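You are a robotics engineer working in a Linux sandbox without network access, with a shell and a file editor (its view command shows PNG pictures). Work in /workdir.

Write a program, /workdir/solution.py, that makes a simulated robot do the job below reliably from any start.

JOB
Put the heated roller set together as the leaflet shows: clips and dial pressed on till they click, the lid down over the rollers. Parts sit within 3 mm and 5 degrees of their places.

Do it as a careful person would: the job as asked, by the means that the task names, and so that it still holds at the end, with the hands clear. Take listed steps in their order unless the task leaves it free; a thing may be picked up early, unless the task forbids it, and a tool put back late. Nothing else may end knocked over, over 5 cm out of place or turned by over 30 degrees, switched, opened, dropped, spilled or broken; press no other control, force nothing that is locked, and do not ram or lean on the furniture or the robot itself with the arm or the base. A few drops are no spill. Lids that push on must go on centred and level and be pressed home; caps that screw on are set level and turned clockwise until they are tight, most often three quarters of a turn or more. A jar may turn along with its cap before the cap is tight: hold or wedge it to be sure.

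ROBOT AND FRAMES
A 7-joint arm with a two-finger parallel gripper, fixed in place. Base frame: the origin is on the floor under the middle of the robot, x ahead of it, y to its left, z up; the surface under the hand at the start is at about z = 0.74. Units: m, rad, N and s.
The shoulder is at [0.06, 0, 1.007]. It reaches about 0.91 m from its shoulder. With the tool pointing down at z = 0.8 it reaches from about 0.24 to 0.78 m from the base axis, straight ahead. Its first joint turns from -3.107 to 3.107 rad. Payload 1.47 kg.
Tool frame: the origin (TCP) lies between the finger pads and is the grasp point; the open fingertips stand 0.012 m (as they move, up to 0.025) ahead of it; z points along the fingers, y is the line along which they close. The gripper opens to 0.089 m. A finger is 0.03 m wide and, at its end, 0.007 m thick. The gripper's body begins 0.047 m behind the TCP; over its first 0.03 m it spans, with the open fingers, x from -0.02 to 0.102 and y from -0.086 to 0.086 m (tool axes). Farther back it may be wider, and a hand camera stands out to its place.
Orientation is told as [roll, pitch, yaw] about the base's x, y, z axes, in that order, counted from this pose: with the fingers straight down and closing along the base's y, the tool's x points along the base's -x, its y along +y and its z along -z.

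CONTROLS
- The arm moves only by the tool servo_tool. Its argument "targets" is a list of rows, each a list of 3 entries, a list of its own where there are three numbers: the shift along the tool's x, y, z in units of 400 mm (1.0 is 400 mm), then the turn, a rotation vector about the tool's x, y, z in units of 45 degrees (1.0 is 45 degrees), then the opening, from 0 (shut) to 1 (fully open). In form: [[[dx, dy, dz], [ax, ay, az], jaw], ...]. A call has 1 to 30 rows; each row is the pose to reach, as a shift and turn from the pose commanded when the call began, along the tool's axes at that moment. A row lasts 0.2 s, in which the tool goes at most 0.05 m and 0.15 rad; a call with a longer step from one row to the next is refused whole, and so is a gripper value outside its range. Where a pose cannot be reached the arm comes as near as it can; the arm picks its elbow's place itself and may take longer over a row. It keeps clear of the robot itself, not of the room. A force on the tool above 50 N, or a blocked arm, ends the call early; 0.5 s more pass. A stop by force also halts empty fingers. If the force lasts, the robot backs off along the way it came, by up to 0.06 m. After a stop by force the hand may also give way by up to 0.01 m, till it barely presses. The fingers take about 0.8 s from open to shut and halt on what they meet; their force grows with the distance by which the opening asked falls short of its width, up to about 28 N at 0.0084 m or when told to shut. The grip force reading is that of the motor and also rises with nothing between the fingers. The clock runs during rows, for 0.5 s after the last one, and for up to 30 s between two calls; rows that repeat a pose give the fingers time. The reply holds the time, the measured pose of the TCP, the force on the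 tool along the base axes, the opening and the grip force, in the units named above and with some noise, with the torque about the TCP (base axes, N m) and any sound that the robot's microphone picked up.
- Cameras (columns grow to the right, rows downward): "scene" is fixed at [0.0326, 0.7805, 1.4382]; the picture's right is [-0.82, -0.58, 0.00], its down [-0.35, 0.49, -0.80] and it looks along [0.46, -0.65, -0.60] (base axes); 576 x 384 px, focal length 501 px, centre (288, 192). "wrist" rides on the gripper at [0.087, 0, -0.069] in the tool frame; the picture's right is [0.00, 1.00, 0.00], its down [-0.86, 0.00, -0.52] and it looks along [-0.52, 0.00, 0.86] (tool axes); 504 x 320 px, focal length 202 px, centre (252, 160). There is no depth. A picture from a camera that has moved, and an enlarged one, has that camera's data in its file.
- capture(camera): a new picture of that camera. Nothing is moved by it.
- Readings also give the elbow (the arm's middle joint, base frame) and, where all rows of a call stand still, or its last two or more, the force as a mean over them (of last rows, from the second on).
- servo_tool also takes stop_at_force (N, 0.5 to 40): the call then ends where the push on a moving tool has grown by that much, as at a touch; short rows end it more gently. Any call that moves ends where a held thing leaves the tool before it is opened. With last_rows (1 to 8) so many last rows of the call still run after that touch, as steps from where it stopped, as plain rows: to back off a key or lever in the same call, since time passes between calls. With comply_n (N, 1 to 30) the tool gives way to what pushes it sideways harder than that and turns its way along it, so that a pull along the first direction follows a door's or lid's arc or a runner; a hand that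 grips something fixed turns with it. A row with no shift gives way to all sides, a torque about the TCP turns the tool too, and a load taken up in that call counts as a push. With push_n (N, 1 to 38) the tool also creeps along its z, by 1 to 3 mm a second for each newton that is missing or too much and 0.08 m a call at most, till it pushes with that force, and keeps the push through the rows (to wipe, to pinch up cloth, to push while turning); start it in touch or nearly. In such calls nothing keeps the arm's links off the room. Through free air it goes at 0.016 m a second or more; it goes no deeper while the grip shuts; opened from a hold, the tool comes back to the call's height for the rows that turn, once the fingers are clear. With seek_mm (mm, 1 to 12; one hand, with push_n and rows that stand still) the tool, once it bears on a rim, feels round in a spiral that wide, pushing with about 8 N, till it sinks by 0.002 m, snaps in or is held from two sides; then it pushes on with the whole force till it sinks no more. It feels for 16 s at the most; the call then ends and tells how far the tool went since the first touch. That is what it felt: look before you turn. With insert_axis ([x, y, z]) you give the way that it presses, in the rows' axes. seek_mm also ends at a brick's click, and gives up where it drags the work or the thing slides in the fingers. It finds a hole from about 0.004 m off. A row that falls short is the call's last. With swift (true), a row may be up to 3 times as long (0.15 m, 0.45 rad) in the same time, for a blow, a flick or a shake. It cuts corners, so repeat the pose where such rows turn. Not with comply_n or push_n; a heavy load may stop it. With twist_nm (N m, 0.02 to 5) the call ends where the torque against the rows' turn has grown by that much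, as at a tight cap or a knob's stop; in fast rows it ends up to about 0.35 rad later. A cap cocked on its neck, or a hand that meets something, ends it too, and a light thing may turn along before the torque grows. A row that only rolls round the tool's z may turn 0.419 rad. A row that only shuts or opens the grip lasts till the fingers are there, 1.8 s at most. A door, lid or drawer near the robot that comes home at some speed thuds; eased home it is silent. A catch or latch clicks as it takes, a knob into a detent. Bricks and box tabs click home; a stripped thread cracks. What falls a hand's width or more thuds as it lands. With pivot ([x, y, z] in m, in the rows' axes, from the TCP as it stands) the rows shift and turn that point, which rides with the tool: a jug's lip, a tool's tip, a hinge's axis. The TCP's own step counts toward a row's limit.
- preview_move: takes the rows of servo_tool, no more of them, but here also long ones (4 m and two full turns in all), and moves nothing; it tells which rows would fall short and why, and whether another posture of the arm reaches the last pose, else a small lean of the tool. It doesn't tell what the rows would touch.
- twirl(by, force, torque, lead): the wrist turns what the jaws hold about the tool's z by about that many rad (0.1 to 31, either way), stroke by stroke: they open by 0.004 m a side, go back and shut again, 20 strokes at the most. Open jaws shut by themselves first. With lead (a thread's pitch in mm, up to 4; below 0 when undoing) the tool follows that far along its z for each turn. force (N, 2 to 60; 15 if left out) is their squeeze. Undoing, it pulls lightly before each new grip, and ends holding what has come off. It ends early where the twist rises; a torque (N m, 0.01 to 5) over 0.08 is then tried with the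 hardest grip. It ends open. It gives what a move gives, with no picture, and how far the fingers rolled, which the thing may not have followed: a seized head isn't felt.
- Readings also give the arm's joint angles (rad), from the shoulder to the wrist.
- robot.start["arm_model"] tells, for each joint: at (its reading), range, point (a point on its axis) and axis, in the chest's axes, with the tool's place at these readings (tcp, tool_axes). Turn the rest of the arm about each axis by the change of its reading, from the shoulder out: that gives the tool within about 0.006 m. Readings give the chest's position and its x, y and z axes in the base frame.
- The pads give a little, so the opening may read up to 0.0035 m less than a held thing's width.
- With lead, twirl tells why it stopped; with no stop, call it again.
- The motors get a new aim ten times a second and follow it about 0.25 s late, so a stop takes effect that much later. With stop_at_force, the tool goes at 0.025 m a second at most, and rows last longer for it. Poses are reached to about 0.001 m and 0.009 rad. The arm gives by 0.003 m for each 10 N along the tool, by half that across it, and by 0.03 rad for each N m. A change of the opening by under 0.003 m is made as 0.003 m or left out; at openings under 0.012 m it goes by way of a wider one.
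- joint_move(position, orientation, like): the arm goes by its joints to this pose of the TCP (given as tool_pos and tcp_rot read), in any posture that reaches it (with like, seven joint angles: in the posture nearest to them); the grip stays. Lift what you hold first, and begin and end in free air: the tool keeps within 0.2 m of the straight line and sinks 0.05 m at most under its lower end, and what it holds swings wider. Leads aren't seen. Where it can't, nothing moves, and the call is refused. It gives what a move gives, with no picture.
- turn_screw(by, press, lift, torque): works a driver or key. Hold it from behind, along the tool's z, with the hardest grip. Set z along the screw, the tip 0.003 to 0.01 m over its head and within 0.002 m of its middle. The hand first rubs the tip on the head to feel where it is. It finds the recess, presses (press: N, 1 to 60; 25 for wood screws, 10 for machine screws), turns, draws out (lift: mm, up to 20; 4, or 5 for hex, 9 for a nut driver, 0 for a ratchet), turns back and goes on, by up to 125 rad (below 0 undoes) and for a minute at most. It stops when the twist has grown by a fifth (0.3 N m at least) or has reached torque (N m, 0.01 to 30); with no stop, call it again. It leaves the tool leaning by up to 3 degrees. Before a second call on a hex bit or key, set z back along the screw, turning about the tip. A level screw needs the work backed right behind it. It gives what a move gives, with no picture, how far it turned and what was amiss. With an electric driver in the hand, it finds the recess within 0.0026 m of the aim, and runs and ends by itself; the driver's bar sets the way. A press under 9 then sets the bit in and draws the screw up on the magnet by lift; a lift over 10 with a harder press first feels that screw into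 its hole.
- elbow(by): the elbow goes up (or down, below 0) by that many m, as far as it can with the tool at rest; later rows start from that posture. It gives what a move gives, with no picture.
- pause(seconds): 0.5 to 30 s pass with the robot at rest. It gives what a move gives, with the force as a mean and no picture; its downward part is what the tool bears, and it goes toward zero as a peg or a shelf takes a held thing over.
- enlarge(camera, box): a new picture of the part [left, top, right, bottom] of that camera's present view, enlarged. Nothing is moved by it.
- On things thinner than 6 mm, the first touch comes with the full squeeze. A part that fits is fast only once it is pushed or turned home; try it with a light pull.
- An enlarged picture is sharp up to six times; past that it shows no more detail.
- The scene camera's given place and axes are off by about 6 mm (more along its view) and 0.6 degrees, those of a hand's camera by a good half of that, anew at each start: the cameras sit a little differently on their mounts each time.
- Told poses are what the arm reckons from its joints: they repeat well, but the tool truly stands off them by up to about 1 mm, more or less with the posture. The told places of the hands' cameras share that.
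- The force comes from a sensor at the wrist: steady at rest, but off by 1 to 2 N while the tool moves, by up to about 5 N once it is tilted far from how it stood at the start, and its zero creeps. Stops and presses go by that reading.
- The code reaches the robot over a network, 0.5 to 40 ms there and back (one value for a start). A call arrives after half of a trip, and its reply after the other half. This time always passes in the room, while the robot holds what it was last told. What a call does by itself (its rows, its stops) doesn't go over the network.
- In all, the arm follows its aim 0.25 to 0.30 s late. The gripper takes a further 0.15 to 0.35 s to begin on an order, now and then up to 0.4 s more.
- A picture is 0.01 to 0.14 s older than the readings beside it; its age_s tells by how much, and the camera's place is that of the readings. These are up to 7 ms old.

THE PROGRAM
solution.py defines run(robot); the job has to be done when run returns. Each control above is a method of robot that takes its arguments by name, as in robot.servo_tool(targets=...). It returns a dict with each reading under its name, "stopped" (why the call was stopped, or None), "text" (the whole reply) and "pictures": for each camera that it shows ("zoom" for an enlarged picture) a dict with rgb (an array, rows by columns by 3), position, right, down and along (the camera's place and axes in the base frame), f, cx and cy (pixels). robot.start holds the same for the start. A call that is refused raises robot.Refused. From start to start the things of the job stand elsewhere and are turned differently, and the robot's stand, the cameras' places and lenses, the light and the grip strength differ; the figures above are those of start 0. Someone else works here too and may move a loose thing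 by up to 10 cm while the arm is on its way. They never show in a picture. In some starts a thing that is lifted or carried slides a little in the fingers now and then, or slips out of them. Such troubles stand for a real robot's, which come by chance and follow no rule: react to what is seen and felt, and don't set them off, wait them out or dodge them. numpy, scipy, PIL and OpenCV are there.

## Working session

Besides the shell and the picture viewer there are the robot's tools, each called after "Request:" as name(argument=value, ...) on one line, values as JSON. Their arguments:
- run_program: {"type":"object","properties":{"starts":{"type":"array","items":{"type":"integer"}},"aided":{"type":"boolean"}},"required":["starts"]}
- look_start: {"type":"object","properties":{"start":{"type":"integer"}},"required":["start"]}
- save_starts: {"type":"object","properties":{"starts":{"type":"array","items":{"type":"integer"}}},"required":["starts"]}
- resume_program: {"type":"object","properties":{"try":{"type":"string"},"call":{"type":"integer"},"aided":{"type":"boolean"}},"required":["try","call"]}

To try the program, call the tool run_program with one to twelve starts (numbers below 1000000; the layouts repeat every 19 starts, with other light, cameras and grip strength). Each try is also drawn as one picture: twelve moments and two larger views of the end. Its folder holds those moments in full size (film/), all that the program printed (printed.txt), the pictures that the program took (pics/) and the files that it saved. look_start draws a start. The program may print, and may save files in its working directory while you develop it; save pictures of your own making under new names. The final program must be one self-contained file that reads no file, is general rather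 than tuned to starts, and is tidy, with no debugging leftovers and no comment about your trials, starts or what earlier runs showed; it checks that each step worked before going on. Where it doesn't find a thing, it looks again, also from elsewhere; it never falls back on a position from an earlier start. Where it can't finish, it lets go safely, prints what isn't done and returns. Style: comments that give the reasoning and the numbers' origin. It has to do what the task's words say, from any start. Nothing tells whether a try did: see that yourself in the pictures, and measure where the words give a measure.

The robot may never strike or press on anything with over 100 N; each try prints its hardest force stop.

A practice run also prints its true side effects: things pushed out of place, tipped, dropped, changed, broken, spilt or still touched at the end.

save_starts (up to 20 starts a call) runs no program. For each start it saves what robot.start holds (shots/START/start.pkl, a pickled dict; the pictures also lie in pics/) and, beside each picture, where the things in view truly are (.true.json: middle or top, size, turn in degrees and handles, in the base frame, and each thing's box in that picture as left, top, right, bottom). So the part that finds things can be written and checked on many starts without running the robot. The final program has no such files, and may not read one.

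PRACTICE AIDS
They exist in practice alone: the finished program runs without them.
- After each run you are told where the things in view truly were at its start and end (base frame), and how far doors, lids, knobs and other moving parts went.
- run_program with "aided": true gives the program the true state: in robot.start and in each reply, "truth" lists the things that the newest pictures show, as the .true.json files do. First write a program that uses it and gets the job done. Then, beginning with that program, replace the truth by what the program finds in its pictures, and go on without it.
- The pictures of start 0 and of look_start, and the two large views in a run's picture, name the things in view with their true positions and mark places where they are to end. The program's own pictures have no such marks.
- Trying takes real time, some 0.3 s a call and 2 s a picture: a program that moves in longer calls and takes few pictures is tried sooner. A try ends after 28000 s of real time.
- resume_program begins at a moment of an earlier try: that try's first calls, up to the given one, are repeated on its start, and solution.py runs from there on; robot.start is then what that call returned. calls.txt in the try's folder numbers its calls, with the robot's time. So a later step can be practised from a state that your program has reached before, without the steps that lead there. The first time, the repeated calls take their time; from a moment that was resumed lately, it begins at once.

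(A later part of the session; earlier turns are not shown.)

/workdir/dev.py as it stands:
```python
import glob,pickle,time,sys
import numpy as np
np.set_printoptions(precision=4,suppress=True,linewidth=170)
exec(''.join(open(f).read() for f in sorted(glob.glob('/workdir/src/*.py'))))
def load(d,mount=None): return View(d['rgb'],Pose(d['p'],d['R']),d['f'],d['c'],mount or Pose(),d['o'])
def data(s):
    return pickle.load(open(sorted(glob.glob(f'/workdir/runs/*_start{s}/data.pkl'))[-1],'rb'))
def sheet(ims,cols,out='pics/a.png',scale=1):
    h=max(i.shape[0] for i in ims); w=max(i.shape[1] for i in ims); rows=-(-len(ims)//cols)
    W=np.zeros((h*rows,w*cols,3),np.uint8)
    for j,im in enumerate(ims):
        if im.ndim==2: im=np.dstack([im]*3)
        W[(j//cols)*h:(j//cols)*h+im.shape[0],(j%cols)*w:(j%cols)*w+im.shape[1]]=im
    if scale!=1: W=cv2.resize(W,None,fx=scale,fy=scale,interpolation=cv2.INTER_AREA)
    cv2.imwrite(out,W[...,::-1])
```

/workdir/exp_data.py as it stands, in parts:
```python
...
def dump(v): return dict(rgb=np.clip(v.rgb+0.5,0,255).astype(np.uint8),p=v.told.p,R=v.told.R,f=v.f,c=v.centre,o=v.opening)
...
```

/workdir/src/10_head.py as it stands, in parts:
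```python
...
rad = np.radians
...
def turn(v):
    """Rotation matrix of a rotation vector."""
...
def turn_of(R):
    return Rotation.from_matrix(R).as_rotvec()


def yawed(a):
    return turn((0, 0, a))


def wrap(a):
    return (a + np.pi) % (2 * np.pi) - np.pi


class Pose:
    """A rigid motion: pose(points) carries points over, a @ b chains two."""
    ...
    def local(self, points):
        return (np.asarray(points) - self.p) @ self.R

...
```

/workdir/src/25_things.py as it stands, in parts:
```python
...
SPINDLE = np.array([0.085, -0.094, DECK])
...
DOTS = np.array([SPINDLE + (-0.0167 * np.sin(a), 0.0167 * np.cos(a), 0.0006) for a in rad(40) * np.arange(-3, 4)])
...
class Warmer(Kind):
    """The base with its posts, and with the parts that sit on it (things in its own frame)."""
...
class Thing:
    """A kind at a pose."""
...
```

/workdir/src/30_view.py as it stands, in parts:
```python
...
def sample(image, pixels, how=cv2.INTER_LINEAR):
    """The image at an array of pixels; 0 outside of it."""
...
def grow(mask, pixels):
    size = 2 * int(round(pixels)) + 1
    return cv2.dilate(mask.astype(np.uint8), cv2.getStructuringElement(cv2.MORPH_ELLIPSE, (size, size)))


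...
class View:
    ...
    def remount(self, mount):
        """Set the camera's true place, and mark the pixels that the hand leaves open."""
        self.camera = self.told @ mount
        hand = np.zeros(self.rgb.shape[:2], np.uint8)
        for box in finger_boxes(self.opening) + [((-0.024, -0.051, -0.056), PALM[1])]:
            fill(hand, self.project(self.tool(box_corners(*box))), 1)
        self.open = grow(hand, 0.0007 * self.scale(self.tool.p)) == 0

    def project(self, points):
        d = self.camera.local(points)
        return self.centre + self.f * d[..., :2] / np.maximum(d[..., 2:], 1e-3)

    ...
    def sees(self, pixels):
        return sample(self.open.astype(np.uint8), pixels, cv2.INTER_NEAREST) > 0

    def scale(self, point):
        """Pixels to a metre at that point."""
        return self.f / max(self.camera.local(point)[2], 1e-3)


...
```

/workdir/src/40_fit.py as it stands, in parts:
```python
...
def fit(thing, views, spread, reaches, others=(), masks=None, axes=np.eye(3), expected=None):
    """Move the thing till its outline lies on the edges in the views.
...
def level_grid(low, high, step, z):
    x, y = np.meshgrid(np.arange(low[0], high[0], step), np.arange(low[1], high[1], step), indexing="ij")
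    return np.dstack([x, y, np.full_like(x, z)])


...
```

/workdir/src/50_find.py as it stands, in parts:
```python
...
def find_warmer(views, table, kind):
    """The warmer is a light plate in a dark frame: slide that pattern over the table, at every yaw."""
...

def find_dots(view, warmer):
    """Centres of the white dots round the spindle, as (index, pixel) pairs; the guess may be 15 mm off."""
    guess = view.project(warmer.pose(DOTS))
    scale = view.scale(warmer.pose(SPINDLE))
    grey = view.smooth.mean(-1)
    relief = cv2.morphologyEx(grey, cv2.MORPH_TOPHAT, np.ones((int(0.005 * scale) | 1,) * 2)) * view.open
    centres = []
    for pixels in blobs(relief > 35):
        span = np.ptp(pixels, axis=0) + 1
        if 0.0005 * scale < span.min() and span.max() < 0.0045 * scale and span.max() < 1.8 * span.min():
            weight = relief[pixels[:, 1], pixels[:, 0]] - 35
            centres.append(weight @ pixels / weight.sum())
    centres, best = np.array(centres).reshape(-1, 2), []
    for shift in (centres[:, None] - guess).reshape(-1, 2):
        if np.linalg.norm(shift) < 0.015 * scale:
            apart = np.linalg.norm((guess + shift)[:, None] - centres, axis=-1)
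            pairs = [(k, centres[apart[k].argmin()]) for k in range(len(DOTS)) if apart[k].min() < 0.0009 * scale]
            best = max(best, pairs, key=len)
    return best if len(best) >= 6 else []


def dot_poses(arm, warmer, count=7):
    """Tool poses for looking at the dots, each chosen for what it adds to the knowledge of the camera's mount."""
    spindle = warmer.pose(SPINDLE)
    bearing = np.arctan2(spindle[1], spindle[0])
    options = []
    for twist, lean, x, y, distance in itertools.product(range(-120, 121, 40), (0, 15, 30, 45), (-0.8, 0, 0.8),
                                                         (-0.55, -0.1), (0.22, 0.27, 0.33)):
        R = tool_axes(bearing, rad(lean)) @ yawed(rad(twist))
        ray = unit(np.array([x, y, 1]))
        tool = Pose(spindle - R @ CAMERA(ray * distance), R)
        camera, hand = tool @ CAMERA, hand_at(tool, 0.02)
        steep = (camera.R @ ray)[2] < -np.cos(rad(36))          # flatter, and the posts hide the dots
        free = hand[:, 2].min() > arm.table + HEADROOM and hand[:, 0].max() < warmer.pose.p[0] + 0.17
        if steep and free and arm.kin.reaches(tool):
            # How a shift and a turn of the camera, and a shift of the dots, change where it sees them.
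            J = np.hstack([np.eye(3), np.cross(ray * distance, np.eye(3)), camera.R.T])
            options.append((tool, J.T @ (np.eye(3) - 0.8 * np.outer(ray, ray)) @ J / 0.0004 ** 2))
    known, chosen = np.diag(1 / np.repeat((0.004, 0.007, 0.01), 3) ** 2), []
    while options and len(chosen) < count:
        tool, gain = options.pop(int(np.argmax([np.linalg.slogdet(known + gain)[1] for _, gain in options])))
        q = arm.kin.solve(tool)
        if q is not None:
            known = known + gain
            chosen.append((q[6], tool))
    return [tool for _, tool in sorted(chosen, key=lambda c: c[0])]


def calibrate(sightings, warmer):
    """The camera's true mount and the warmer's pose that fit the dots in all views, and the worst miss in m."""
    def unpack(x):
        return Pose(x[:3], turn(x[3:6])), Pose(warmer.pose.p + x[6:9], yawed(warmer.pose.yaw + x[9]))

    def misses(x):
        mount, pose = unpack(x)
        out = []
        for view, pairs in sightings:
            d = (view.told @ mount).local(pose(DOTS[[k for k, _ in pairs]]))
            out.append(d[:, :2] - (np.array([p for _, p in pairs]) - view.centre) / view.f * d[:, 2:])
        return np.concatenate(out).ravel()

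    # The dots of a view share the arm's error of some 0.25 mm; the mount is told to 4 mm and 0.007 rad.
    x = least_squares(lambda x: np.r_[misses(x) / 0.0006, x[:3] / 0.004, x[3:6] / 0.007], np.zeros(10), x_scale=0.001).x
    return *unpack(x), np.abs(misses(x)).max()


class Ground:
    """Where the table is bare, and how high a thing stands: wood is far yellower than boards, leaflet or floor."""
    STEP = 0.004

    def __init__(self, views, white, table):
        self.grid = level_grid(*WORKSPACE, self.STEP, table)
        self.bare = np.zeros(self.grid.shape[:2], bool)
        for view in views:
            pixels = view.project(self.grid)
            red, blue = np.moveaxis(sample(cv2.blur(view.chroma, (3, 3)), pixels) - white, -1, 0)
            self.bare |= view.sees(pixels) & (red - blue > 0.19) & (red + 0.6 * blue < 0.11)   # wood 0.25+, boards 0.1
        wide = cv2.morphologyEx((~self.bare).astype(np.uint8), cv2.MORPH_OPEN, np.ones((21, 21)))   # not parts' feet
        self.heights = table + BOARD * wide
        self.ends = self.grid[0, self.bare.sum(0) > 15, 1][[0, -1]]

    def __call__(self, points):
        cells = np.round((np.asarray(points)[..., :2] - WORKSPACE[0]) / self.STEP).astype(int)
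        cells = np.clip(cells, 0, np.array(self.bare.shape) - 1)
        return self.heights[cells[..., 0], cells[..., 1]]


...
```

Request:
run_program(starts=[29,30,31,32,33,34,35,36,37,38], aided=true)

```text
start 29: the program ran to its end; ended at 48 s after 44 calls; force stops 0; side effects: none; picture: runs/010_start29/film.png
truly, at the start (base frame, m): roller warmer middle [0.659, -0.007, 0.786], turned -86.0 degrees; large roller middle [0.565, 0.39, 0.778], turned -90.0 degrees; large roller middle [0.419, 0.176, 0.77], turned 164.0 degrees; large roller middle [0.635, 0.295, 0.778], turned -90.0 degrees; small roller middle [0.467, 0.315, 0.77], turned 121.0 degrees; small roller middle [0.585, 0.236, 0.778], turned -99.0 degrees; small roller middle [0.622, 0.372, 0.778], turned -159.0 degrees; small roller middle [0.636, 0.193, 0.778], turned -20.0 degrees; warmer lid middle [0.75, 0.295, 0.799], turned -90.0 degrees; large roller clip middle [0.587, -0.379, 0.765], turned -53.0 degrees; large roller clip middle [0.593, -0.266, 0.77], turned -110.0 degrees; large roller clip middle [0.655, -0.408, 0.765], turned -77.0 degrees; small roller clip middle [0.516, -0.283, 0.753], turned -42.0 degrees; small roller clip middle [0.595, -0.203, 0.77], turned -110.0 degrees; small roller clip middle [0.74, -0.396, 0.761], turned 174.0 degrees; small roller clip middle [0.685, -0.194, 0.761], turned 50.0 degrees
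truly, at the end (base frame, m): roller warmer middle [0.659, -0.007, 0.786], turned -86.0 degrees; large roller middle [0.565, 0.39, 0.778], turned -90.0 degrees; large roller middle [0.419, 0.176, 0.77], turned 164.0 degrees; large roller middle [0.635, 0.295, 0.778], turned -90.0 degrees; small roller middle [0.467, 0.315, 0.77], turned 121.0 degrees; small roller middle [0.585, 0.236, 0.778], turned -99.0 degrees; small roller middle [0.622, 0.372, 0.778], turned -159.0 degrees; small roller middle [0.636, 0.193, 0.778], turned -20.0 degrees; warmer lid middle [0.75, 0.295, 0.799], turned -90.0 degrees; large roller clip middle [0.587, -0.379, 0.765], turned -53.0 degrees; large roller clip middle [0.593, -0.266, 0.77], turned -110.0 degrees; small roller clip middle [0.516, -0.283, 0.753], turned -42.0 degrees; small roller clip middle [0.595, -0.203, 0.77], turned -110.0 degrees; small roller clip middle [0.685, -0.194, 0.761], turned 50.0 degrees; clip board middle [0.655, -0.3, 0.745], turned -90.0 degrees; roller set leaflet middle [0.945, 0.01, 0.873], turned -90.0 degrees
-0.0 0.2 0.5 0.7 0.4 0.2 0.2

start 30: the program ran to its end; ended at 54 s after 47 calls; force stops 0; side effects: none; picture: runs/010_start30/film.png
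truly, at the start (base frame, m): roller warmer middle [0.624, 0.096, 0.786], turned -96.0 degrees; large roller middle [0.515, 0.49, 0.778], turned -90.0 degrees; large roller middle [0.497, 0.325, 0.778], turned 47.0 degrees; large roller middle [0.585, 0.395, 0.778], turned -90.0 degrees; small roller middle [0.49, 0.411, 0.778], turned -113.0 degrees; small roller middle [0.363, 0.3, 0.77], turned 24.0 degrees; small roller middle [0.582, 0.47, 0.778], turned -90.0 degrees; small roller middle [0.6, 0.297, 0.778], turned 96.0 degrees; warmer lid middle [0.7, 0.395, 0.799], turned -90.0 degrees; large roller clip middle [0.547, -0.249, 0.765], turned 48.0 degrees; large roller clip middle [0.459, -0.23, 0.757], turned -103.0 degrees; large roller clip middle [0.599, -0.09, 0.765], turned -79.0 degrees; small roller clip middle [0.381, -0.189, 0.753], turned -164.0 degrees; small roller clip middle [0.545, -0.103, 0.77], turned -110.0 degrees; small roller clip middle [0.673, -0.088, 0.761], turned -93.0 degrees; small roller clip middle [0.627, -0.141, 0.761], turned 77.0 degrees
truly, at the end (base frame, m): roller warmer middle [0.597, 0.094, 0.786], turned -96.0 degrees; large roller middle [0.515, 0.49, 0.778], turned -90.0 degrees; large roller middle [0.497, 0.325, 0.778], turned 47.0 degrees; large roller middle [0.585, 0.395, 0.778], turned -90.0 degrees; small roller middle [0.49, 0.411, 0.778], turned -113.0 degrees; small roller middle [0.363, 0.3, 0.77], turned 24.0 degrees; small roller middle [0.582, 0.47, 0.778], turned -90.0 degrees; small roller middle [0.6, 0.297, 0.778], turned 96.0 degrees; warmer lid middle [0.7, 0.395, 0.799], turned -90.0 degrees; large roller clip middle [0.547, -0.249, 0.765], turned 48.0 degrees; large roller clip middle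 [0.599, -0.09, 0.765], turned -79.0 degrees; small roller clip middle [0.381, -0.189, 0.753], turned -164.0 degrees; small roller clip middle [0.673, -0.088, 0.761], turned -93.0 degrees; small roller clip middle [0.627, -0.141, 0.761], turned 77.0 degrees; heat dial middle [0.606, -0.3, 0.757], turned 7.0 degrees; roller board middle [0.625, 0.395, 0.745], turned -90.0 degrees
-0.1 0.1 -0.1 0.1 0.7 JM
0.0 0.3

start 31: the program ran to its end; ended at 46 s after 45 calls; force stops 0; side effects: none; picture: runs/010_start31/film.png
truly, at the start (base frame, m): roller warmer middle [0.701, 0.059, 0.786], turned 95.0 degrees; large roller middle [0.565, 0.44, 0.778], turned -90.0 degrees; large roller middle [0.415, 0.169, 0.77], turned 73.0 degrees; large roller middle [0.635, 0.345, 0.778], turned -90.0 degrees; small roller middle [0.476, 0.4, 0.77], turned 128.0 degrees; small roller middle [0.437, 0.238, 0.77], turned -124.0 degrees; small roller middle [0.632, 0.42, 0.778], turned -90.0 degrees; small roller middle [0.633, 0.273, 0.778], turned -90.0 degrees; warmer lid middle [0.75, 0.345, 0.799], turned -90.0 degrees; large roller clip middle [0.388, -0.218, 0.757], turned -144.0 degrees; large roller clip middle [0.62, -0.252, 0.765], turned -7.0 degrees; large roller clip middle [0.736, -0.229, 0.765], turned -96.0 degrees; small roller clip middle [0.471, -0.264, 0.753], turned 101.0 degrees; small roller clip middle [0.72, -0.301, 0.761], turned 26.0 degrees; small roller clip middle [0.734, -0.355, 0.761], turned -31.0 degrees; small roller clip middle [0.669, -0.176, 0.77], turned -15.0 degrees
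truly, at the end (base frame, m): roller warmer middle [0.701, 0.059, 0.786], turned 95.0 degrees; large roller middle [0.415, 0.169, 0.77], turned 73.0 degrees; large roller middle [0.635, 0.345, 0.778], turned -90.0 degrees; small roller middle [0.476, 0.4, 0.77], turned 128.0 degrees; small roller middle [0.437, 0.238, 0.77], turned -124.0 degrees; small roller middle [0.632, 0.42, 0.778], turned -90.0 degrees; small roller middle [0.633, 0.273, 0.778], turned -90.0 degrees; warmer lid middle [0.75, 0.345, 0.799], turned -90.0 degrees; large roller clip middle [0.388, -0.218, 0.757], turned -144.0 degrees; large roller clip middle [0.62, -0.252, 0.765], turned -7.0 degrees; large roller clip middle [0.736, -0.229, 0.765], turned -96.0 degrees; small roller clip middle [0.471, -0.264, 0.753], turned 101.0 degrees; small roller clip middle [0.72, -0.301, 0.761], turned 26.0 degrees; small roller clip middle [0.734, -0.355, 0.761], turned -31.0 degrees; small roller clip middle [0.669, -0.176, 0.77], turned -15.0 degrees; heat dial middle [0.736, -0.15, 0.757], turned 21.0 degrees
0.3 0.2 0.2 0.1 -0.2 -0.1 -0.2

start 32: the program ran to its end; ended at 51 s after 46 calls; force stops 0; side effects: none; picture: runs/010_start32/film.png
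truly, at the start (base frame, m): roller warmer middle [0.658, 0.058, 0.786], turned -94.0 degrees; large roller middle [0.565, 0.44, 0.778], turned -90.0 degrees; large roller middle [0.412, 0.283, 0.77], turned 128.0 degrees; large roller middle [0.635, 0.345, 0.778], turned -90.0 degrees; small roller middle [0.568, 0.351, 0.778], turned 131.0 degrees; small roller middle [0.469, 0.179, 0.77], turned 92.0 degrees; small roller middle [0.618, 0.404, 0.778], turned -1.0 degrees; small roller middle [0.633, 0.273, 0.778], turned -90.0 degrees; warmer lid middle [0.75, 0.345, 0.799], turned -90.0 degrees; large roller clip middle [0.514, -0.314, 0.757], turned 30.0 degrees; large roller clip middle [0.476, -0.238, 0.757], turned 57.0 degrees; large roller clip middle [0.666, -0.214, 0.765], turned -115.0 degrees; small roller clip middle [0.606, -0.219, 0.761], turned -128.0 degrees; small roller clip middle [0.595, -0.153, 0.77], turned -110.0 degrees; small roller clip middle [0.713, -0.349, 0.761], turned 90.0 degrees; small roller clip middle [0.77, -0.272, 0.756], turned 170.0 degrees
truly, at the end (base frame, m): roller warmer middle [0.658, 0.058, 0.786], turned -94.0 degrees; large roller middle [0.565, 0.44, 0.778], turned -90.0 degrees; large roller middle [0.412, 0.283, 0.77], turned 128.0 degrees; large roller middle [0.635, 0.345, 0.778], turned -90.0 degrees; small roller middle [0.568, 0.351, 0.778], turned 131.0 degrees; small roller middle [0.469, 0.179, 0.77], turned 92.0 degrees; small roller middle [0.618, 0.404, 0.778], turned -1.0 degrees; small roller middle [0.633, 0.273, 0.778], turned -90.0 degrees; warmer lid middle [0.75, 0.345, 0.799], turned -90.0 degrees; large roller clip middle [0.514, -0.314, 0.757], turned 30.0 degrees; large roller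 clip middle [0.476, -0.238, 0.757], turned 57.0 degrees; large roller clip middle [0.666, -0.214, 0.765], turned -115.0 degrees; small roller clip middle [0.606, -0.219, 0.761], turned -128.0 degrees; small roller clip middle [0.595, -0.153, 0.77], turned -110.0 degrees; small roller clip middle [0.713, -0.349, 0.761], turned 90.0 degrees; small roller clip middle [0.77, -0.272, 0.756], turned 170.0 degrees
-0.6 -0.3 -0.4 -0.1 0.1 0.5 0.6

start 33: the program ran to its end; ended at 47 s after 44 calls; force stops 0; side effects: none; picture: runs/010_start33/film.png
truly, at the start (base frame, m): roller warmer middle [0.671, -0.044, 0.786], turned -90.0 degrees; large roller middle [0.565, 0.34, 0.778], turned -90.0 degrees; large roller middle [0.556, 0.17, 0.778], turned 173.0 degrees; large roller middle [0.635, 0.245, 0.778], turned -90.0 degrees; small roller middle [0.428, 0.284, 0.77], turned -45.0 degrees; small roller middle [0.531, 0.072, 0.77], turned 132.0 degrees; small roller middle [0.634, 0.338, 0.778], turned 149.0 degrees; small roller middle [0.633, 0.173, 0.778], turned -90.0 degrees; warmer lid middle [0.75, 0.245, 0.799], turned -90.0 degrees; large roller clip middle [0.515, -0.3, 0.757], turned -56.0 degrees; large roller clip middle [0.603, -0.335, 0.765], turned 48.0 degrees; large roller clip middle [0.716, -0.293, 0.765], turned 112.0 degrees; small roller clip middle [0.51, -0.408, 0.753], turned -29.0 degrees; small roller clip middle [0.66, -0.293, 0.761], turned 112.0 degrees; small roller clip middle [0.688, -0.464, 0.761], turned 98.0 degrees; small roller clip middle [0.673, -0.368, 0.761], turned 77.0 degrees
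truly, at the end (base frame, m): roller warmer middle [0.671, -0.044, 0.786], turned -90.0 degrees; large roller middle [0.565, 0.34, 0.778], turned -90.0 degrees; large roller middle [0.556, 0.17, 0.778], turned 173.0 degrees; large roller middle [0.635, 0.245, 0.778], turned -90.0 degrees; small roller middle [0.428, 0.284, 0.77], turned -45.0 degrees; small roller middle [0.531, 0.072, 0.77], turned 132.0 degrees; small roller middle [0.634, 0.338, 0.778], turned 149.0 degrees; small roller middle [0.633, 0.173, 0.778], turned -90.0 degrees; warmer lid middle [0.75, 0.245, 0.799], turned -90.0 degrees; large roller clip middle [0.515, -0.3, 0.757], turned -56.0 degrees; large roller clip middle [0.603, -0.335, 0.765], turned 48.0 degrees; large roller clip middle [0.716, -0.293, 0.765], turned 112.0 degrees; small roller clip middle [0.51, -0.408, 0.753], turned -29.0 degrees; small roller clip middle [0.66, -0.293, 0.761], turned 112.0 degrees; small roller clip middle [0.688, -0.464, 0.761], turned 98.0 degrees; small roller clip middle [0.673, -0.368, 0.761], turned 77.0 degrees
-0.0 -0.1 -0.2 -0.1 -0.2 0.1 0.0

start 34: the program ran to its end; ended at 47 s after 45 calls; force stops 0; side effects: none; picture: runs/010_start34/film.png
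truly, at the start (base frame, m): roller warmer middle [0.62, 0.004, 0.786], turned 15.0 degrees; large roller middle [0.515, 0.431, 0.778], turned -89.0 degrees; large roller middle [0.408, 0.223, 0.77], turned -123.0 degrees; large roller middle [0.586, 0.337, 0.778], turned -89.0 degrees; small roller middle [0.31, 0.198, 0.77], turned 52.0 degrees; small roller middle [0.417, 0.14, 0.77], turned -41.0 degrees; small roller middle [0.578, 0.428, 0.778], turned 68.0 degrees; small roller middle [0.586, 0.265, 0.778], turned -89.0 degrees; warmer lid middle [0.701, 0.339, 0.799], turned -89.0 degrees; large roller clip middle [0.541, -0.398, 0.77], turned -160.0 degrees; large roller clip middle [0.466, -0.398, 0.757], turned 9.0 degrees; large roller clip middle [0.668, -0.362, 0.765], turned 47.0 degrees; small roller clip middle [0.447, -0.294, 0.753], turned -151.0 degrees; small roller clip middle [0.624, -0.296, 0.761], turned 154.0 degrees; small roller clip middle [0.598, -0.401, 0.761], turned 83.0 degrees; small roller clip middle [0.611, -0.196, 0.761], turned -90.0 degrees
truly, at the end (base frame, m): roller warmer middle [0.62, 0.004, 0.786], turned 15.0 degrees; large roller middle [0.515, 0.431, 0.778], turned -89.0 degrees; large roller middle [0.408, 0.223, 0.77], turned -123.0 degrees; large roller middle [0.586, 0.337, 0.778], turned -89.0 degrees; small roller middle [0.31, 0.198, 0.77], turned 52.0 degrees; small roller middle [0.417, 0.14, 0.77], turned -41.0 degrees; small roller middle [0.578, 0.428, 0.778], turned 68.0 degrees; small roller middle [0.586, 0.265, 0.778], turned -89.0 degrees; warmer lid middle [0.701, 0.339, 0.799], turned -89.0 degrees; large roller clip middle [0.541, -0.398, 0.77], turned -160.0 degrees; large roller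 clip middle [0.466, -0.398, 0.757], turned 9.0 degrees; large roller clip middle [0.668, -0.362, 0.765], turned 47.0 degrees; small roller clip middle [0.447, -0.294, 0.753], turned -151.0 degrees; small roller clip middle [0.624, -0.296, 0.761], turned 154.0 degrees; small roller clip middle [0.598, -0.401, 0.761], turned 83.0 degrees; small roller clip middle [0.611, -0.196, 0.761], turned -90.0 degrees
0.0 0.0 -0.0 0.0 -0.0 -0.0 -0.1

start 35: the program ran to its end; ended at 49 s after 45 calls; force stops 0; side effects: none; picture: runs/010_start35/film.png
truly, at the start (base frame, m): roller warmer middle [0.664, -0.044, 0.786], turned -95.0 degrees; large roller middle [0.565, 0.367, 0.778], turned -39.0 degrees; large roller middle [0.411, 0.079, 0.77], turned -34.0 degrees; large roller middle [0.636, 0.253, 0.778], turned -93.0 degrees; small roller middle [0.478, 0.297, 0.77], turned -174.0 degrees; small roller middle [0.44, 0.162, 0.77], turned 148.0 degrees; small roller middle [0.642, 0.313, 0.778], turned 15.0 degrees; small roller middle [0.815, 0.027, 0.77], turned 117.0 degrees; warmer lid middle [0.751, 0.248, 0.799], turned -93.0 degrees; large roller clip middle [0.509, -0.307, 0.757], turned 100.0 degrees; large roller clip middle [0.592, -0.35, 0.765], turned -62.0 degrees; large roller clip middle [0.717, -0.437, 0.765], turned -12.0 degrees; small roller clip middle [0.388, -0.308, 0.753], turned 143.0 degrees; small roller clip middle [0.708, -0.247, 0.761], turned 46.0 degrees; small roller clip middle [0.681, -0.368, 0.761], turned -53.0 degrees; small roller clip middle [0.646, -0.302, 0.761], turned -76.0 degrees
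truly, at the end (base frame, m): roller warmer middle [0.664, -0.044, 0.786], turned -95.0 degrees; large roller middle [0.565, 0.367, 0.778], turned -39.0 degrees; large roller middle [0.411, 0.079, 0.77], turned -34.0 degrees; large roller middle [0.636, 0.253, 0.778], turned -93.0 degrees; small roller middle [0.478, 0.297, 0.77], turned -174.0 degrees; small roller middle [0.44, 0.162, 0.77], turned 148.0 degrees; small roller middle [0.642, 0.313, 0.778], turned 15.0 degrees; small roller middle [0.815, 0.027, 0.77], turned 117.0 degrees; warmer lid middle [0.751, 0.248, 0.799], turned -93.0 degrees; large roller clip middle [0.509, -0.307, 0.757], turned 100.0 degrees; large roller clip middle [0.592, -0.35, 0.765], turned -62.0 degrees; large roller clip middle [0.717, -0.437, 0.765], turned -12.0 degrees; small roller clip middle [0.388, -0.308, 0.753], turned 143.0 degrees; small roller clip middle [0.708, -0.247, 0.761], turned 46.0 degrees; small roller clip middle [0.681, -0.368, 0.761], turned -53.0 degrees; small roller clip middle [0.646, -0.302, 0.761], turned -76.0 degrees
-0.1 -0.1 -0.1 0.5 0.9 0.4 0.6

start 36: the program ran to its end; ended at 44 s after 45 calls; force stops 0; side effects: none; picture: runs/010_start36/film.png
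truly, at the start (base frame, m): roller warmer middle [0.657, -0.151, 0.786], turned 74.0 degrees; large roller middle [0.515, 0.24, 0.778], turned -90.0 degrees; large roller middle [0.496, 0.063, 0.778], turned 173.0 degrees; large roller middle [0.585, 0.145, 0.778], turned -90.0 degrees; small roller middle [0.51, 0.175, 0.778], turned -90.0 degrees; small roller middle [0.405, 0.045, 0.77], turned 76.0 degrees; small roller middle [0.582, 0.22, 0.778], turned -90.0 degrees; small roller middle [0.583, 0.073, 0.778], turned -90.0 degrees; warmer lid middle [0.7, 0.145, 0.799], turned -90.0 degrees; large roller clip middle [0.523, -0.497, 0.765], turned 179.0 degrees; large roller clip middle [0.543, -0.416, 0.77], turned -110.0 degrees; large roller clip middle [0.671, -0.429, 0.765], turned -106.0 degrees; small roller clip middle [0.451, -0.455, 0.753], turned 58.0 degrees; small roller clip middle [0.678, -0.343, 0.761], turned -122.0 degrees; small roller clip middle [0.635, -0.558, 0.761], turned -107.0 degrees; small roller clip middle [0.608, -0.375, 0.77], turned -10.0 degrees
truly, at the end (base frame, m): roller warmer middle [0.657, -0.151, 0.786], turned 74.0 degrees; large roller middle [0.515, 0.24, 0.778], turned -90.0 degrees; large roller middle [0.496, 0.063, 0.778], turned 173.0 degrees; large roller middle [0.585, 0.145, 0.778], turned -90.0 degrees; small roller middle [0.51, 0.175, 0.778], turned -90.0 degrees; small roller middle [0.405, 0.045, 0.77], turned 76.0 degrees; small roller middle [0.582, 0.22, 0.778], turned -90.0 degrees; small roller middle [0.583, 0.073, 0.778], turned -90.0 degrees; warmer lid middle [0.7, 0.145, 0.799], turned -90.0 degrees; large roller clip middle [0.543, -0.416, 0.77], turned -110.0 degrees; large roller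 clip middle [0.671, -0.429, 0.765], turned -106.0 degrees; small roller clip middle [0.678, -0.343, 0.761], turned -122.0 degrees; small roller clip middle [0.635, -0.558, 0.761], turned -107.0 degrees; small roller clip middle [0.608, -0.375, 0.77], turned -10.0 degrees; heat dial middle [0.694, -0.533, 0.757], turned 125.0 degrees; roller board middle [0.625, 0.145, 0.745], turned -90.0 degrees
0.2 0.1 0.1 -0.7 -0.9 -0.8 -0.8

start 37: the program ran to its end; ended at 44 s after 45 calls; force stops 0; side effects: none; picture: runs/010_start37/film.png
truly, at the start (base frame, m): roller warmer middle [0.7, 0.047, 0.786], turned -74.0 degrees; large roller middle [0.565, 0.44, 0.778], turned -90.0 degrees; large roller middle [0.565, 0.31, 0.778], turned -90.0 degrees; large roller middle [0.635, 0.345, 0.778], turned -90.0 degrees; small roller middle [0.372, 0.272, 0.77], turned -128.0 degrees; small roller middle [0.465, 0.289, 0.77], turned 115.0 degrees; small roller middle [0.636, 0.405, 0.778], turned 89.0 degrees; small roller middle [0.641, 0.241, 0.778], turned 118.0 degrees; warmer lid middle [0.75, 0.345, 0.799], turned -90.0 degrees; large roller clip middle [0.598, -0.319, 0.765], turned -163.0 degrees; large roller clip middle [0.454, -0.344, 0.757], turned 88.0 degrees; large roller clip middle [0.671, -0.239, 0.765], turned 70.0 degrees; small roller clip middle [0.482, -0.241, 0.753], turned -156.0 degrees; small roller clip middle [0.625, -0.157, 0.761], turned 120.0 degrees; small roller clip middle [0.74, -0.326, 0.761], turned -23.0 degrees; small roller clip middle [0.722, -0.15, 0.761], turned -41.0 degrees
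truly, at the end (base frame, m): roller warmer middle [0.7, 0.047, 0.786], turned -74.0 degrees; large roller middle [0.565, 0.44, 0.778], turned -90.0 degrees; large roller middle [0.565, 0.31, 0.778], turned -90.0 degrees; large roller middle [0.635, 0.345, 0.778], turned -90.0 degrees; small roller middle [0.372, 0.272, 0.77], turned -128.0 degrees; small roller middle [0.636, 0.405, 0.778], turned 89.0 degrees; small roller middle [0.641, 0.241, 0.778], turned 118.0 degrees; warmer lid middle [0.75, 0.345, 0.799], turned -90.0 degrees; large roller clip middle [0.598, -0.319, 0.765], turned -163.0 degrees; large roller clip middle [0.454, -0.344, 0.757], turned 88.0 degrees; large roller clip middle [0.671, -0.239, 0.765], turned 70.0 degrees; small roller clip middle [0.482, -0.241, 0.753], turned -156.0 degrees; small roller clip middle [0.625, -0.157, 0.761], turned 120.0 degrees; small roller clip middle [0.74, -0.326, 0.761], turned -23.0 degrees; small roller clip middle [0.722, -0.15, 0.761], turned -41.0 degrees; heat dial middle [0.725, -0.25, 0.757], turned -90.0 degrees
0.1 0.1 0.2 0.4 0.2 0.1 0.0

start 38: the program ran to its end; ended at 50 s after 45 calls; force stops 0; side effects: none; picture: runs/010_start38/film.png
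truly, at the start (base frame, m): roller warmer middle [0.609, 0.107, 0.786], turned -92.0 degrees; large roller middle [0.495, 0.504, 0.778], turned 72.0 degrees; large roller middle [0.372, 0.289, 0.77], turned -129.0 degrees; large roller middle [0.585, 0.361, 0.778], turned 69.0 degrees; small roller middle [0.432, 0.394, 0.77], turned 29.0 degrees; small roller middle [0.472, 0.22, 0.77], turned 22.0 degrees; small roller middle [0.582, 0.482, 0.778], turned -44.0 degrees; small roller middle [0.765, 0.21, 0.77], turned 72.0 degrees; warmer lid middle [0.7, 0.395, 0.799], turned -90.0 degrees; large roller clip middle [0.348, -0.181, 0.757], turned -33.0 degrees; large roller clip middle [0.408, -0.305, 0.757], turned 49.0 degrees; large roller clip middle [0.674, -0.195, 0.765], turned 29.0 degrees; small roller clip middle [0.458, -0.178, 0.753], turned -138.0 degrees; small roller clip middle [0.598, -0.108, 0.761], turned -72.0 degrees; small roller clip middle [0.659, -0.137, 0.761], turned -168.0 degrees; small roller clip middle [0.667, -0.095, 0.761], turned 105.0 degrees
truly, at the end (base frame, m): roller warmer middle [0.609, 0.107, 0.786], turned -92.0 degrees; large roller middle [0.495, 0.504, 0.778], turned 72.0 degrees; large roller middle [0.372, 0.289, 0.77], turned -129.0 degrees; large roller middle [0.585, 0.361, 0.778], turned 69.0 degrees; small roller middle [0.432, 0.394, 0.77], turned 29.0 degrees; small roller middle [0.472, 0.22, 0.77], turned 22.0 degrees; small roller middle [0.582, 0.482, 0.778], turned -44.0 degrees; small roller middle [0.765, 0.21, 0.77], turned 72.0 degrees; warmer lid middle [0.7, 0.395, 0.799], turned -90.0 degrees; large roller clip middle [0.348, -0.181, 0.757], turned -33.0 degrees; large roller clip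 middle [0.408, -0.305, 0.757], turned 49.0 degrees; small roller clip middle [0.458, -0.178, 0.753], turned -138.0 degrees; small roller clip middle [0.598, -0.108, 0.761], turned -72.0 degrees; small roller clip middle [0.667, -0.095, 0.761], turned 105.0 degrees; clip board middle [0.605, -0.2, 0.745], turned -90.0 degrees; roller set leaflet middle [0.9, 0.095, 0.873], turned -90.0 degrees
-0.3 -0.2 0.1 0.0 -0.2 0.0 0.1
```

```bash
cd /workdir; cat > t_cal.py <<'E'
exec(open('t_find.py').read())
out={}
for s in range(29,39):
    d=data(s); V=[load(v) for v in d['survey']]; T=[x for x in map(truth_thing,d['truth']) if x]
    w=find_warmer(V,0.74,Warmer()); tw=[t for t in T if isinstance(t.kind,Warmer)][0]
    S=[(v,find_dots(v,w)) for v in map(load,d['dots'])]; n=[len(p) for _,p in S]; S=[x for x in S if x[1]]
    if len(S)<3: print(s,n); continue
    mount,wp,miss=calibrate(S,w)
    for v in V: v.remount(mount)
    w2=fit(Thing(w.kind,wp),V,(0.01,0.01,0.01,1e-4,1e-4,0.1),(0.003,0.002,0.001))
    print(s,'q%.2f'%w.quality,n,'cal',np.round((wp.p-tw.pose.p)*1000,1),'miss %.2f'%(miss*1000),np.round(mount.p*1000,1),np.round(turn_of(mount.R)*1000,1),'refit',np.round((w2.pose.p-wp.p)*1000,1),'%.2f q%.2f'%(np.degrees(wrap(w2.pose.yaw-wp.yaw)),w2.quality))
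    out[s]=(mount.p,mount.R,wp.p,wp.R)
pickle.dump(out,open('cal.pkl','wb'))
E
python3 t_cal.py
```

```text
29 q0.59 [0, 0, 7, 7, 7, 0, 0] cal [ 1.6 -0.9 -2. ] miss 0.19 [-5.4 -2.  -2.6] [ 2.6 -6.9 -4.5] refit [-0.8 -0.  -0.7] 0.03 q0.81
30 q0.70 [0, 0, 7, 7, 7, 0, 6] cal [-2.1  1.5  1.7] miss 0.55 [ 0.8 -4.4  6.9] [-18.9  -0.5   3. ] refit [-0.6  0.1 -1.3] -0.22 q0.56
31 q0.53 [7, 7, 7, 6, 7, 7, 7] cal [-0.8  0.2  1. ] miss 0.94 [ 1.3  1.1 -3.6] [-2.6  2.2  4.6] refit [ 0.3 -0.7 -1. ] -0.07 q0.78
32 q0.47 [7, 7, 7, 7, 6, 7, 6] cal [ 0.6 -0.1  0.4] miss 0.38 [ 0.1 -3.5 -2.3] [-7.1 -6.6  5.6] refit [ 0.3 -0.2 -0.5] -0.08 q0.91
33 q0.62 [7, 6, 7, 7, 6, 7, 6] cal [-1.9 -0.5  1.1] miss 1.12 [-1.4  2.7 -3.2] [1.8 5.3 1.3] refit [-0.3 -1.4 -0. ] -0.15 q0.56
34 q0.79 [0, 7, 0, 7, 0, 7, 7] cal [-0.4  0.  -0.9] miss 0.19 [-1.7 -0.2  1.6] [-5.7 -0.2  2.3] refit [-0.3  0.  -0.1] -0.03 q0.82
35 q0.57 [7, 0, 7, 7, 7, 0, 7] cal [ 0.6 -0.9 -0.8] miss 0.27 [-3.  -0.6  6.1] [ 4.   3.8 -2.8] refit [-0.1 -0.4 -0.3] -0.01 q0.87
36 q0.80 [7, 6, 7, 0, 0, 7, 0] cal [ 0.4 -0.  -3. ] miss 0.52 [5.2 2.8 1.1] [ 7.4  4.2 -0.6] refit [0.3 0.5 1.2] -0.19 q0.67
37 q0.85 [7, 6, 7, 6, 7, 7, 6] cal [-0.1 -0.5 -0.7] miss 0.56 [-3.8  1.3 -3.6] [2.  2.9 1.7] refit [ 0.5 -0.4  0.1] -0.10 q0.94
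38 q0.79 [7, 7, 7, 7, 7, 7, 0] cal [0.1 0.1 0.1] miss 0.34 [-0.7 -0.5  5. ] [0.  0.2 1.1] refit [-0.4 -0.3 -0.1] -0.03 q0.77
```

```bash
cd /workdir; cat > t_x.py <<'E'
exec(open('t_find.py').read())
ims=[]
for s in (29,31,33,34):
    d=data(s); V=[load(v) for v in d['survey']]
    w=find_warmer(V,0.74,Warmer()); D=list(map(load,d['dots']))
    S=[(v,find_dots(v,w)) for v in D]; mount,wp,miss=calibrate([x for x in S if x[1]],w)
    for v,p in S:
        v.remount(mount); im=v.rgb.copy(); g=v.project(wp(DOTS))
        for u in g: cv2.circle(im,tuple(np.round(u).astype(int).tolist()),8,(0,255,0),1)
        for k,u in p: cv2.circle(im,tuple(np.round(u).astype(int).tolist()),3,(255,0,0),1)
        if p: print(s,np.round(np.mean([u-g[k] for k,u in p],0)/v.scale(wp(SPINDLE))*1000,2),end=' ')
        ims.append(im[:,92:412])
    print()
sheet(ims,7,scale=0.7)
E
python3 t_x.py
```

```text
29 [ 0.   -0.01] 29 [0.02 0.01] 29 [-0.01  0.01] 
31 [-0.39 -0.26] 31 [-0.06 -0.1 ] 31 [0.33 0.02] 31 [0.21 0.09] 31 [-0.04 -0.08] 31 [0.08 0.13] 31 [-0.11  0.2 ] 
33 [ 0.12 -1.03] 33 [-0.21 -0.23] 33 [-0.14  0.23] 33 [0.38 0.6 ] 33 [0.25 0.8 ] 33 [-0.34  0.1 ] 33 [-0.07 -0.48] 
34 [ 0.03 -0.09] 34 [0.01 0.08] 34 [-0.03  0.04] 34 [-0.01 -0.04] 
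```

View /workdir/pics/a.png

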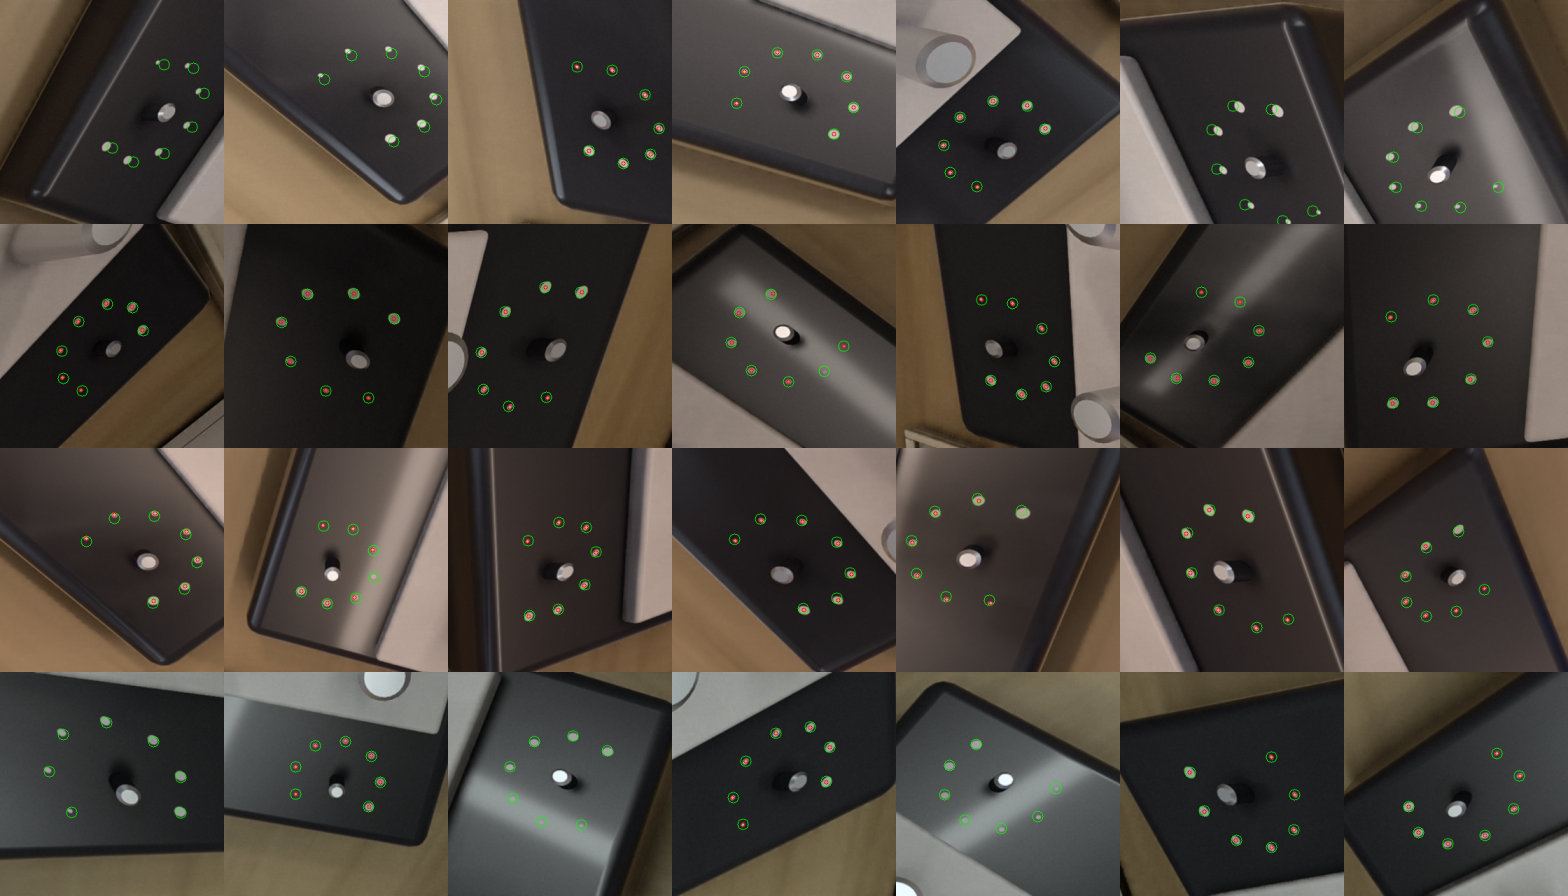

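```bash
cd /workdir; python3 - <<'E'
s=open('src/50_find.py').read()
a=s.index('def find_dots'); b=s.index('def dot_poses')
s=s[:a]+'''def find_dots(view, warmer):
    """Centres of the white dots round the spindle, as (index, pixel) pairs; the guess may be 15 mm off."""
    step = 0.0002
    grid = level_grid(SPINDLE - 0.036, SPINDLE + 0.036, step, DOTS[0, 2])
    pixels = view.project(warmer.pose(grid))
    plan = cv2.GaussianBlur(sample(view.smooth.mean(-1), pixels), (0, 0), 1.5)
    relief = cv2.morphologyEx(plan, cv2.MORPH_TOPHAT, cv2.getStructuringElement(cv2.MORPH_ELLIPSE, (21, 21)))
    relief *= grow(~view.sees(pixels), 10) == 0
    cells = np.round((DOTS - grid[0, 0])[:, :2] / step).astype(int)
    at_dots = np.array([relief[i - 75:i + 76, j - 75:j + 76] for i, j in cells])
    score = np.sqrt(at_dots).sum(0) + 3 * np.sqrt(np.sort(at_dots, 0)[2])       # many faint ones beat one glint
    shift = np.array(np.unravel_index(score.argmax(), score.shape)) - 75
    pairs = []
    for k, (i, j) in enumerate(cells + shift):
        window = np.s_[i - 11:i + 12, j - 11:j + 12]
        weight = np.maximum(relief[window] - 0.5 * relief[window].max(), 0)
        if relief[window].max() > 25 and weight.sum() - weight[1:-1, 1:-1].sum() < 0.02 * weight.sum():
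            pairs.append((k, np.tensordot(weight, pixels[window], 2) / weight.sum()))
    return pairs if len(pairs) >= 4 else []


'''+s[b:]
a=s.index('def calibrate'); b=s.index('class Ground')
s=s[:a]+'''def calibrate(sightings, warmer):
    """The camera's true mount and the warmer's pose that fit the dots in all views, and the worst view's miss in m."""
    def unpack(x):
        return Pose(x[:3], turn(x[3:6])), Pose(warmer.pose.p + x[6:9], yawed(warmer.pose.yaw + x[9]))

    def misses(x):
        mount, pose = unpack(x)
        for view, pairs in sightings:
            d = (view.told @ mount).local(pose(DOTS[[k for k, _ in pairs]]))
            yield d[:, :2] - (np.array([p for _, p in pairs]) - view.centre) / view.f * d[:, 2:]

    def weighed(x):
        """The dots of a view share the arm's error of some 0.4 mm; the mount is told to 4 mm and 0.007 rad."""
        rows = [np.r_[m.mean(0) / 0.0004, (m - m.mean(0)).ravel() / 0.00015] for m in misses(x)]
        return np.concatenate(rows + [x[:3] / 0.004, x[3:6] / 0.007])

    x = least_squares(weighed, np.zeros(10), x_scale=0.001, loss="soft_l1", f_scale=2).x
    return *unpack(x), max(np.linalg.norm(m.mean(0)) for m in misses(x))


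'''+s[b:]
open('src/50_find.py','w').write(s)
E
python3 t_cal.py
```

```text
29 q0.59 [7, 7, 7, 7, 7, 6, 7] cal [ 0.2 -0.5 -0.1] miss 0.90 [-4.1  1.2 -3.9] [10.5 -9.3 -4.9] refit [ 0.4 -0.6 -0.8] -0.06 q0.92
30 q0.70 [6, 5, 7, 7, 7, 7, 7] cal [-1.   1.4  0.9] miss 1.90 [ 2.  -0.9  8.6] [-2.4 -2.7  1.9] refit [ 0.4 -0.1 -1.3] -0.06 q0.80
31 q0.53 [7, 7, 7, 6, 7, 7, 7] cal [-1.   0.1  1.7] miss 0.53 [ 1.7  1.5 -3.7] [-1.8  1.1  4.2] refit [ 0.4 -0.6 -1.5] -0.07 q0.81
32 q0.47 [7, 7, 7, 7, 7, 7, 7] cal [ 0.2 -0.1  1.7] miss 0.45 [-0.2 -3.  -2.6] [-6.5 -6.   6.2] refit [ 0.4 -0.2 -1.5] -0.07 q0.91
33 q0.62 [7, 7, 7, 7, 7, 7, 7] cal [-2.1 -0.6  2.4] miss 1.33 [-1.   2.6 -3.5] [0.5 4.3 1.2] refit [-0.5 -1.8 -0.3] -0.04 q0.65
34 q0.79 [7, 7, 4, 7, 5, 7, 7] cal [-0.7  0.1 -0.1] miss 0.76 [-1.7  0.5  1.8] [-3.5 -0.3  2.4] refit [ 0.2 -0.1 -1. ] -0.01 q0.85
35 q0.57 [7, 7, 7, 7, 7, 6, 7] cal [ 0.2 -1.   0.4] miss 0.90 [-2.5  0.3  6.1] [ 6.1  2.4 -3.3] refit [ 0.3 -0.1 -1.4] 0.01 q0.90
36 q0.80 [7, 7, 7, 5, 7, 7, 7] cal [-0.7  0.2  0.1] miss 0.92 [ 4.9  1.4 -0.5] [-1.7  5.2  0.6] refit [-0.3  0.1 -0.8] -0.10 q0.71
37 q0.85 [7, 7, 7, 7, 7, 7, 7] cal [-0.4 -0.6  0.5] miss 0.80 [-3.3  1.5 -3.8] [1.9 1.7 1.3] refit [ 0.6 -0.3 -1.1] -0.05 q0.92
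38 q0.79 [7, 7, 7, 7, 7, 7, 7] cal [-0.  -0.1  0.3] miss 0.56 [-0.1 -0.3  5.4] [ 0.6 -1.3  0.8] refit [-0.2  0.1 -0.6] 0.04 q0.79
```

```bash
cd /workdir; cat > t_x.py <<'E'
exec(open('t_find.py').read())
for s in range(29,39):
    d=data(s); V=[load(v) for v in d['survey']]
    w=find_warmer(V,0.74,Warmer()); S=[(v,find_dots(v,w)) for v in map(load,d['dots'])]
    def misses(x):
        mount,pose=Pose(x[:3], turn(x[3:6])), Pose(w.pose.p + x[6:9], yawed(w.pose.yaw + x[9]))
        for view,pairs in S:
            dd=(view.told@mount).local(pose(DOTS[[k for k,_ in pairs]]))
            u=(np.array([p for _,p in pairs])-view.centre)/view.f
            u=u*(1+x[10]+x[11]*(u**2).sum(1,keepdims=True))
            yield dd[:,:2]-u*dd[:,2:]
    o=f'{s}'
    for pf,pk in ((1e-7,1e-7),(0.05,1e-7),(0.05,0.05)):
        r=least_squares(lambda x:np.concatenate([np.r_[m.mean(0)/.0004,(m-m.mean(0)).ravel()/.00015] for m in misses(x)]+[x[:3]/.004,x[3:6]/.007,[x[10]/pf,x[11]/pk]]),np.zeros(12),x_scale=.001,loss='soft_l1',f_scale=2)
        M=list(misses(r.x)); o+=' | rms %.2f in %.3f f%+.4f k%+.4f'%(1000*np.sqrt(np.mean([m.mean(0)**2 for m in M])),1000*np.sqrt(np.mean([((m-m.mean(0))**2).mean() for m in M])),*r.x[10:])
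    print(o)
E
python3 t_x.py; grep -v "^$" runs/010_start33/calls.txt | tail -8 | cut -c1-220
```

```text
29 | rms 0.46 in 0.046 f+0.0000 k-0.0000 | rms 0.35 in 0.043 f+0.0078 k-0.0000 | rms 0.34 in 0.041 f+0.0067 k-0.0014
30 | rms 0.59 in 0.039 f+0.0000 k-0.0000 | rms 0.59 in 0.039 f+0.0004 k-0.0000 | rms 0.59 in 0.037 f-0.0009 k-0.0014
31 | rms 0.20 in 0.035 f+0.0000 k-0.0000 | rms 0.19 in 0.036 f+0.0016 k-0.0000 | rms 0.19 in 0.035 f+0.0012 k-0.0007
32 | rms 0.25 in 0.036 f+0.0000 k-0.0000 | rms 0.23 in 0.037 f+0.0016 k-0.0000 | rms 0.21 in 0.034 f-0.0000 k-0.0024
33 | rms 0.58 in 0.052 f+0.0000 k-0.0000 | rms 0.48 in 0.051 f+0.0079 k-0.0000 | rms 0.48 in 0.050 f+0.0073 k-0.0009
34 | rms 0.30 in 0.034 f+0.0000 k-0.0000 | rms 0.22 in 0.036 f+0.0036 k-0.0000 | rms 0.22 in 0.037 f+0.0029 k-0.0008
35 | rms 0.42 in 0.044 f+0.0000 k-0.0000 | rms 0.37 in 0.046 f+0.0034 k-0.0000 | rms 0.32 in 0.044 f+0.0008 k-0.0030
36 | rms 0.43 in 0.032 f+0.0000 k-0.0000 | rms 0.31 in 0.036 f+0.0068 k-0.0000 | rms 0.28 in 0.035 f+0.0053 k-0.0020
37 | rms 0.36 in 0.031 f+0.0000 k-0.0000 | rms 0.30 in 0.032 f+0.0051 k-0.0000 | rms 0.30 in 0.032 f+0.0050 k-0.0000
38 | rms 0.31 in 0.038 f+0.0000 k-0.0000 | rms 0.26 in 0.038 f+0.0039 k-0.0000 | rms 0.21 in 0.038 f+0.0017 k-0.0024
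37 34.5 s servo_tool
38 34.5 s enlarge
39 41.0 s servo_tool
40 41.0 s enlarge
41 44.2 s servo_tool
42 44.2 s enlarge
43 47.1 s servo_tool
44 47.1 s enlarge
```

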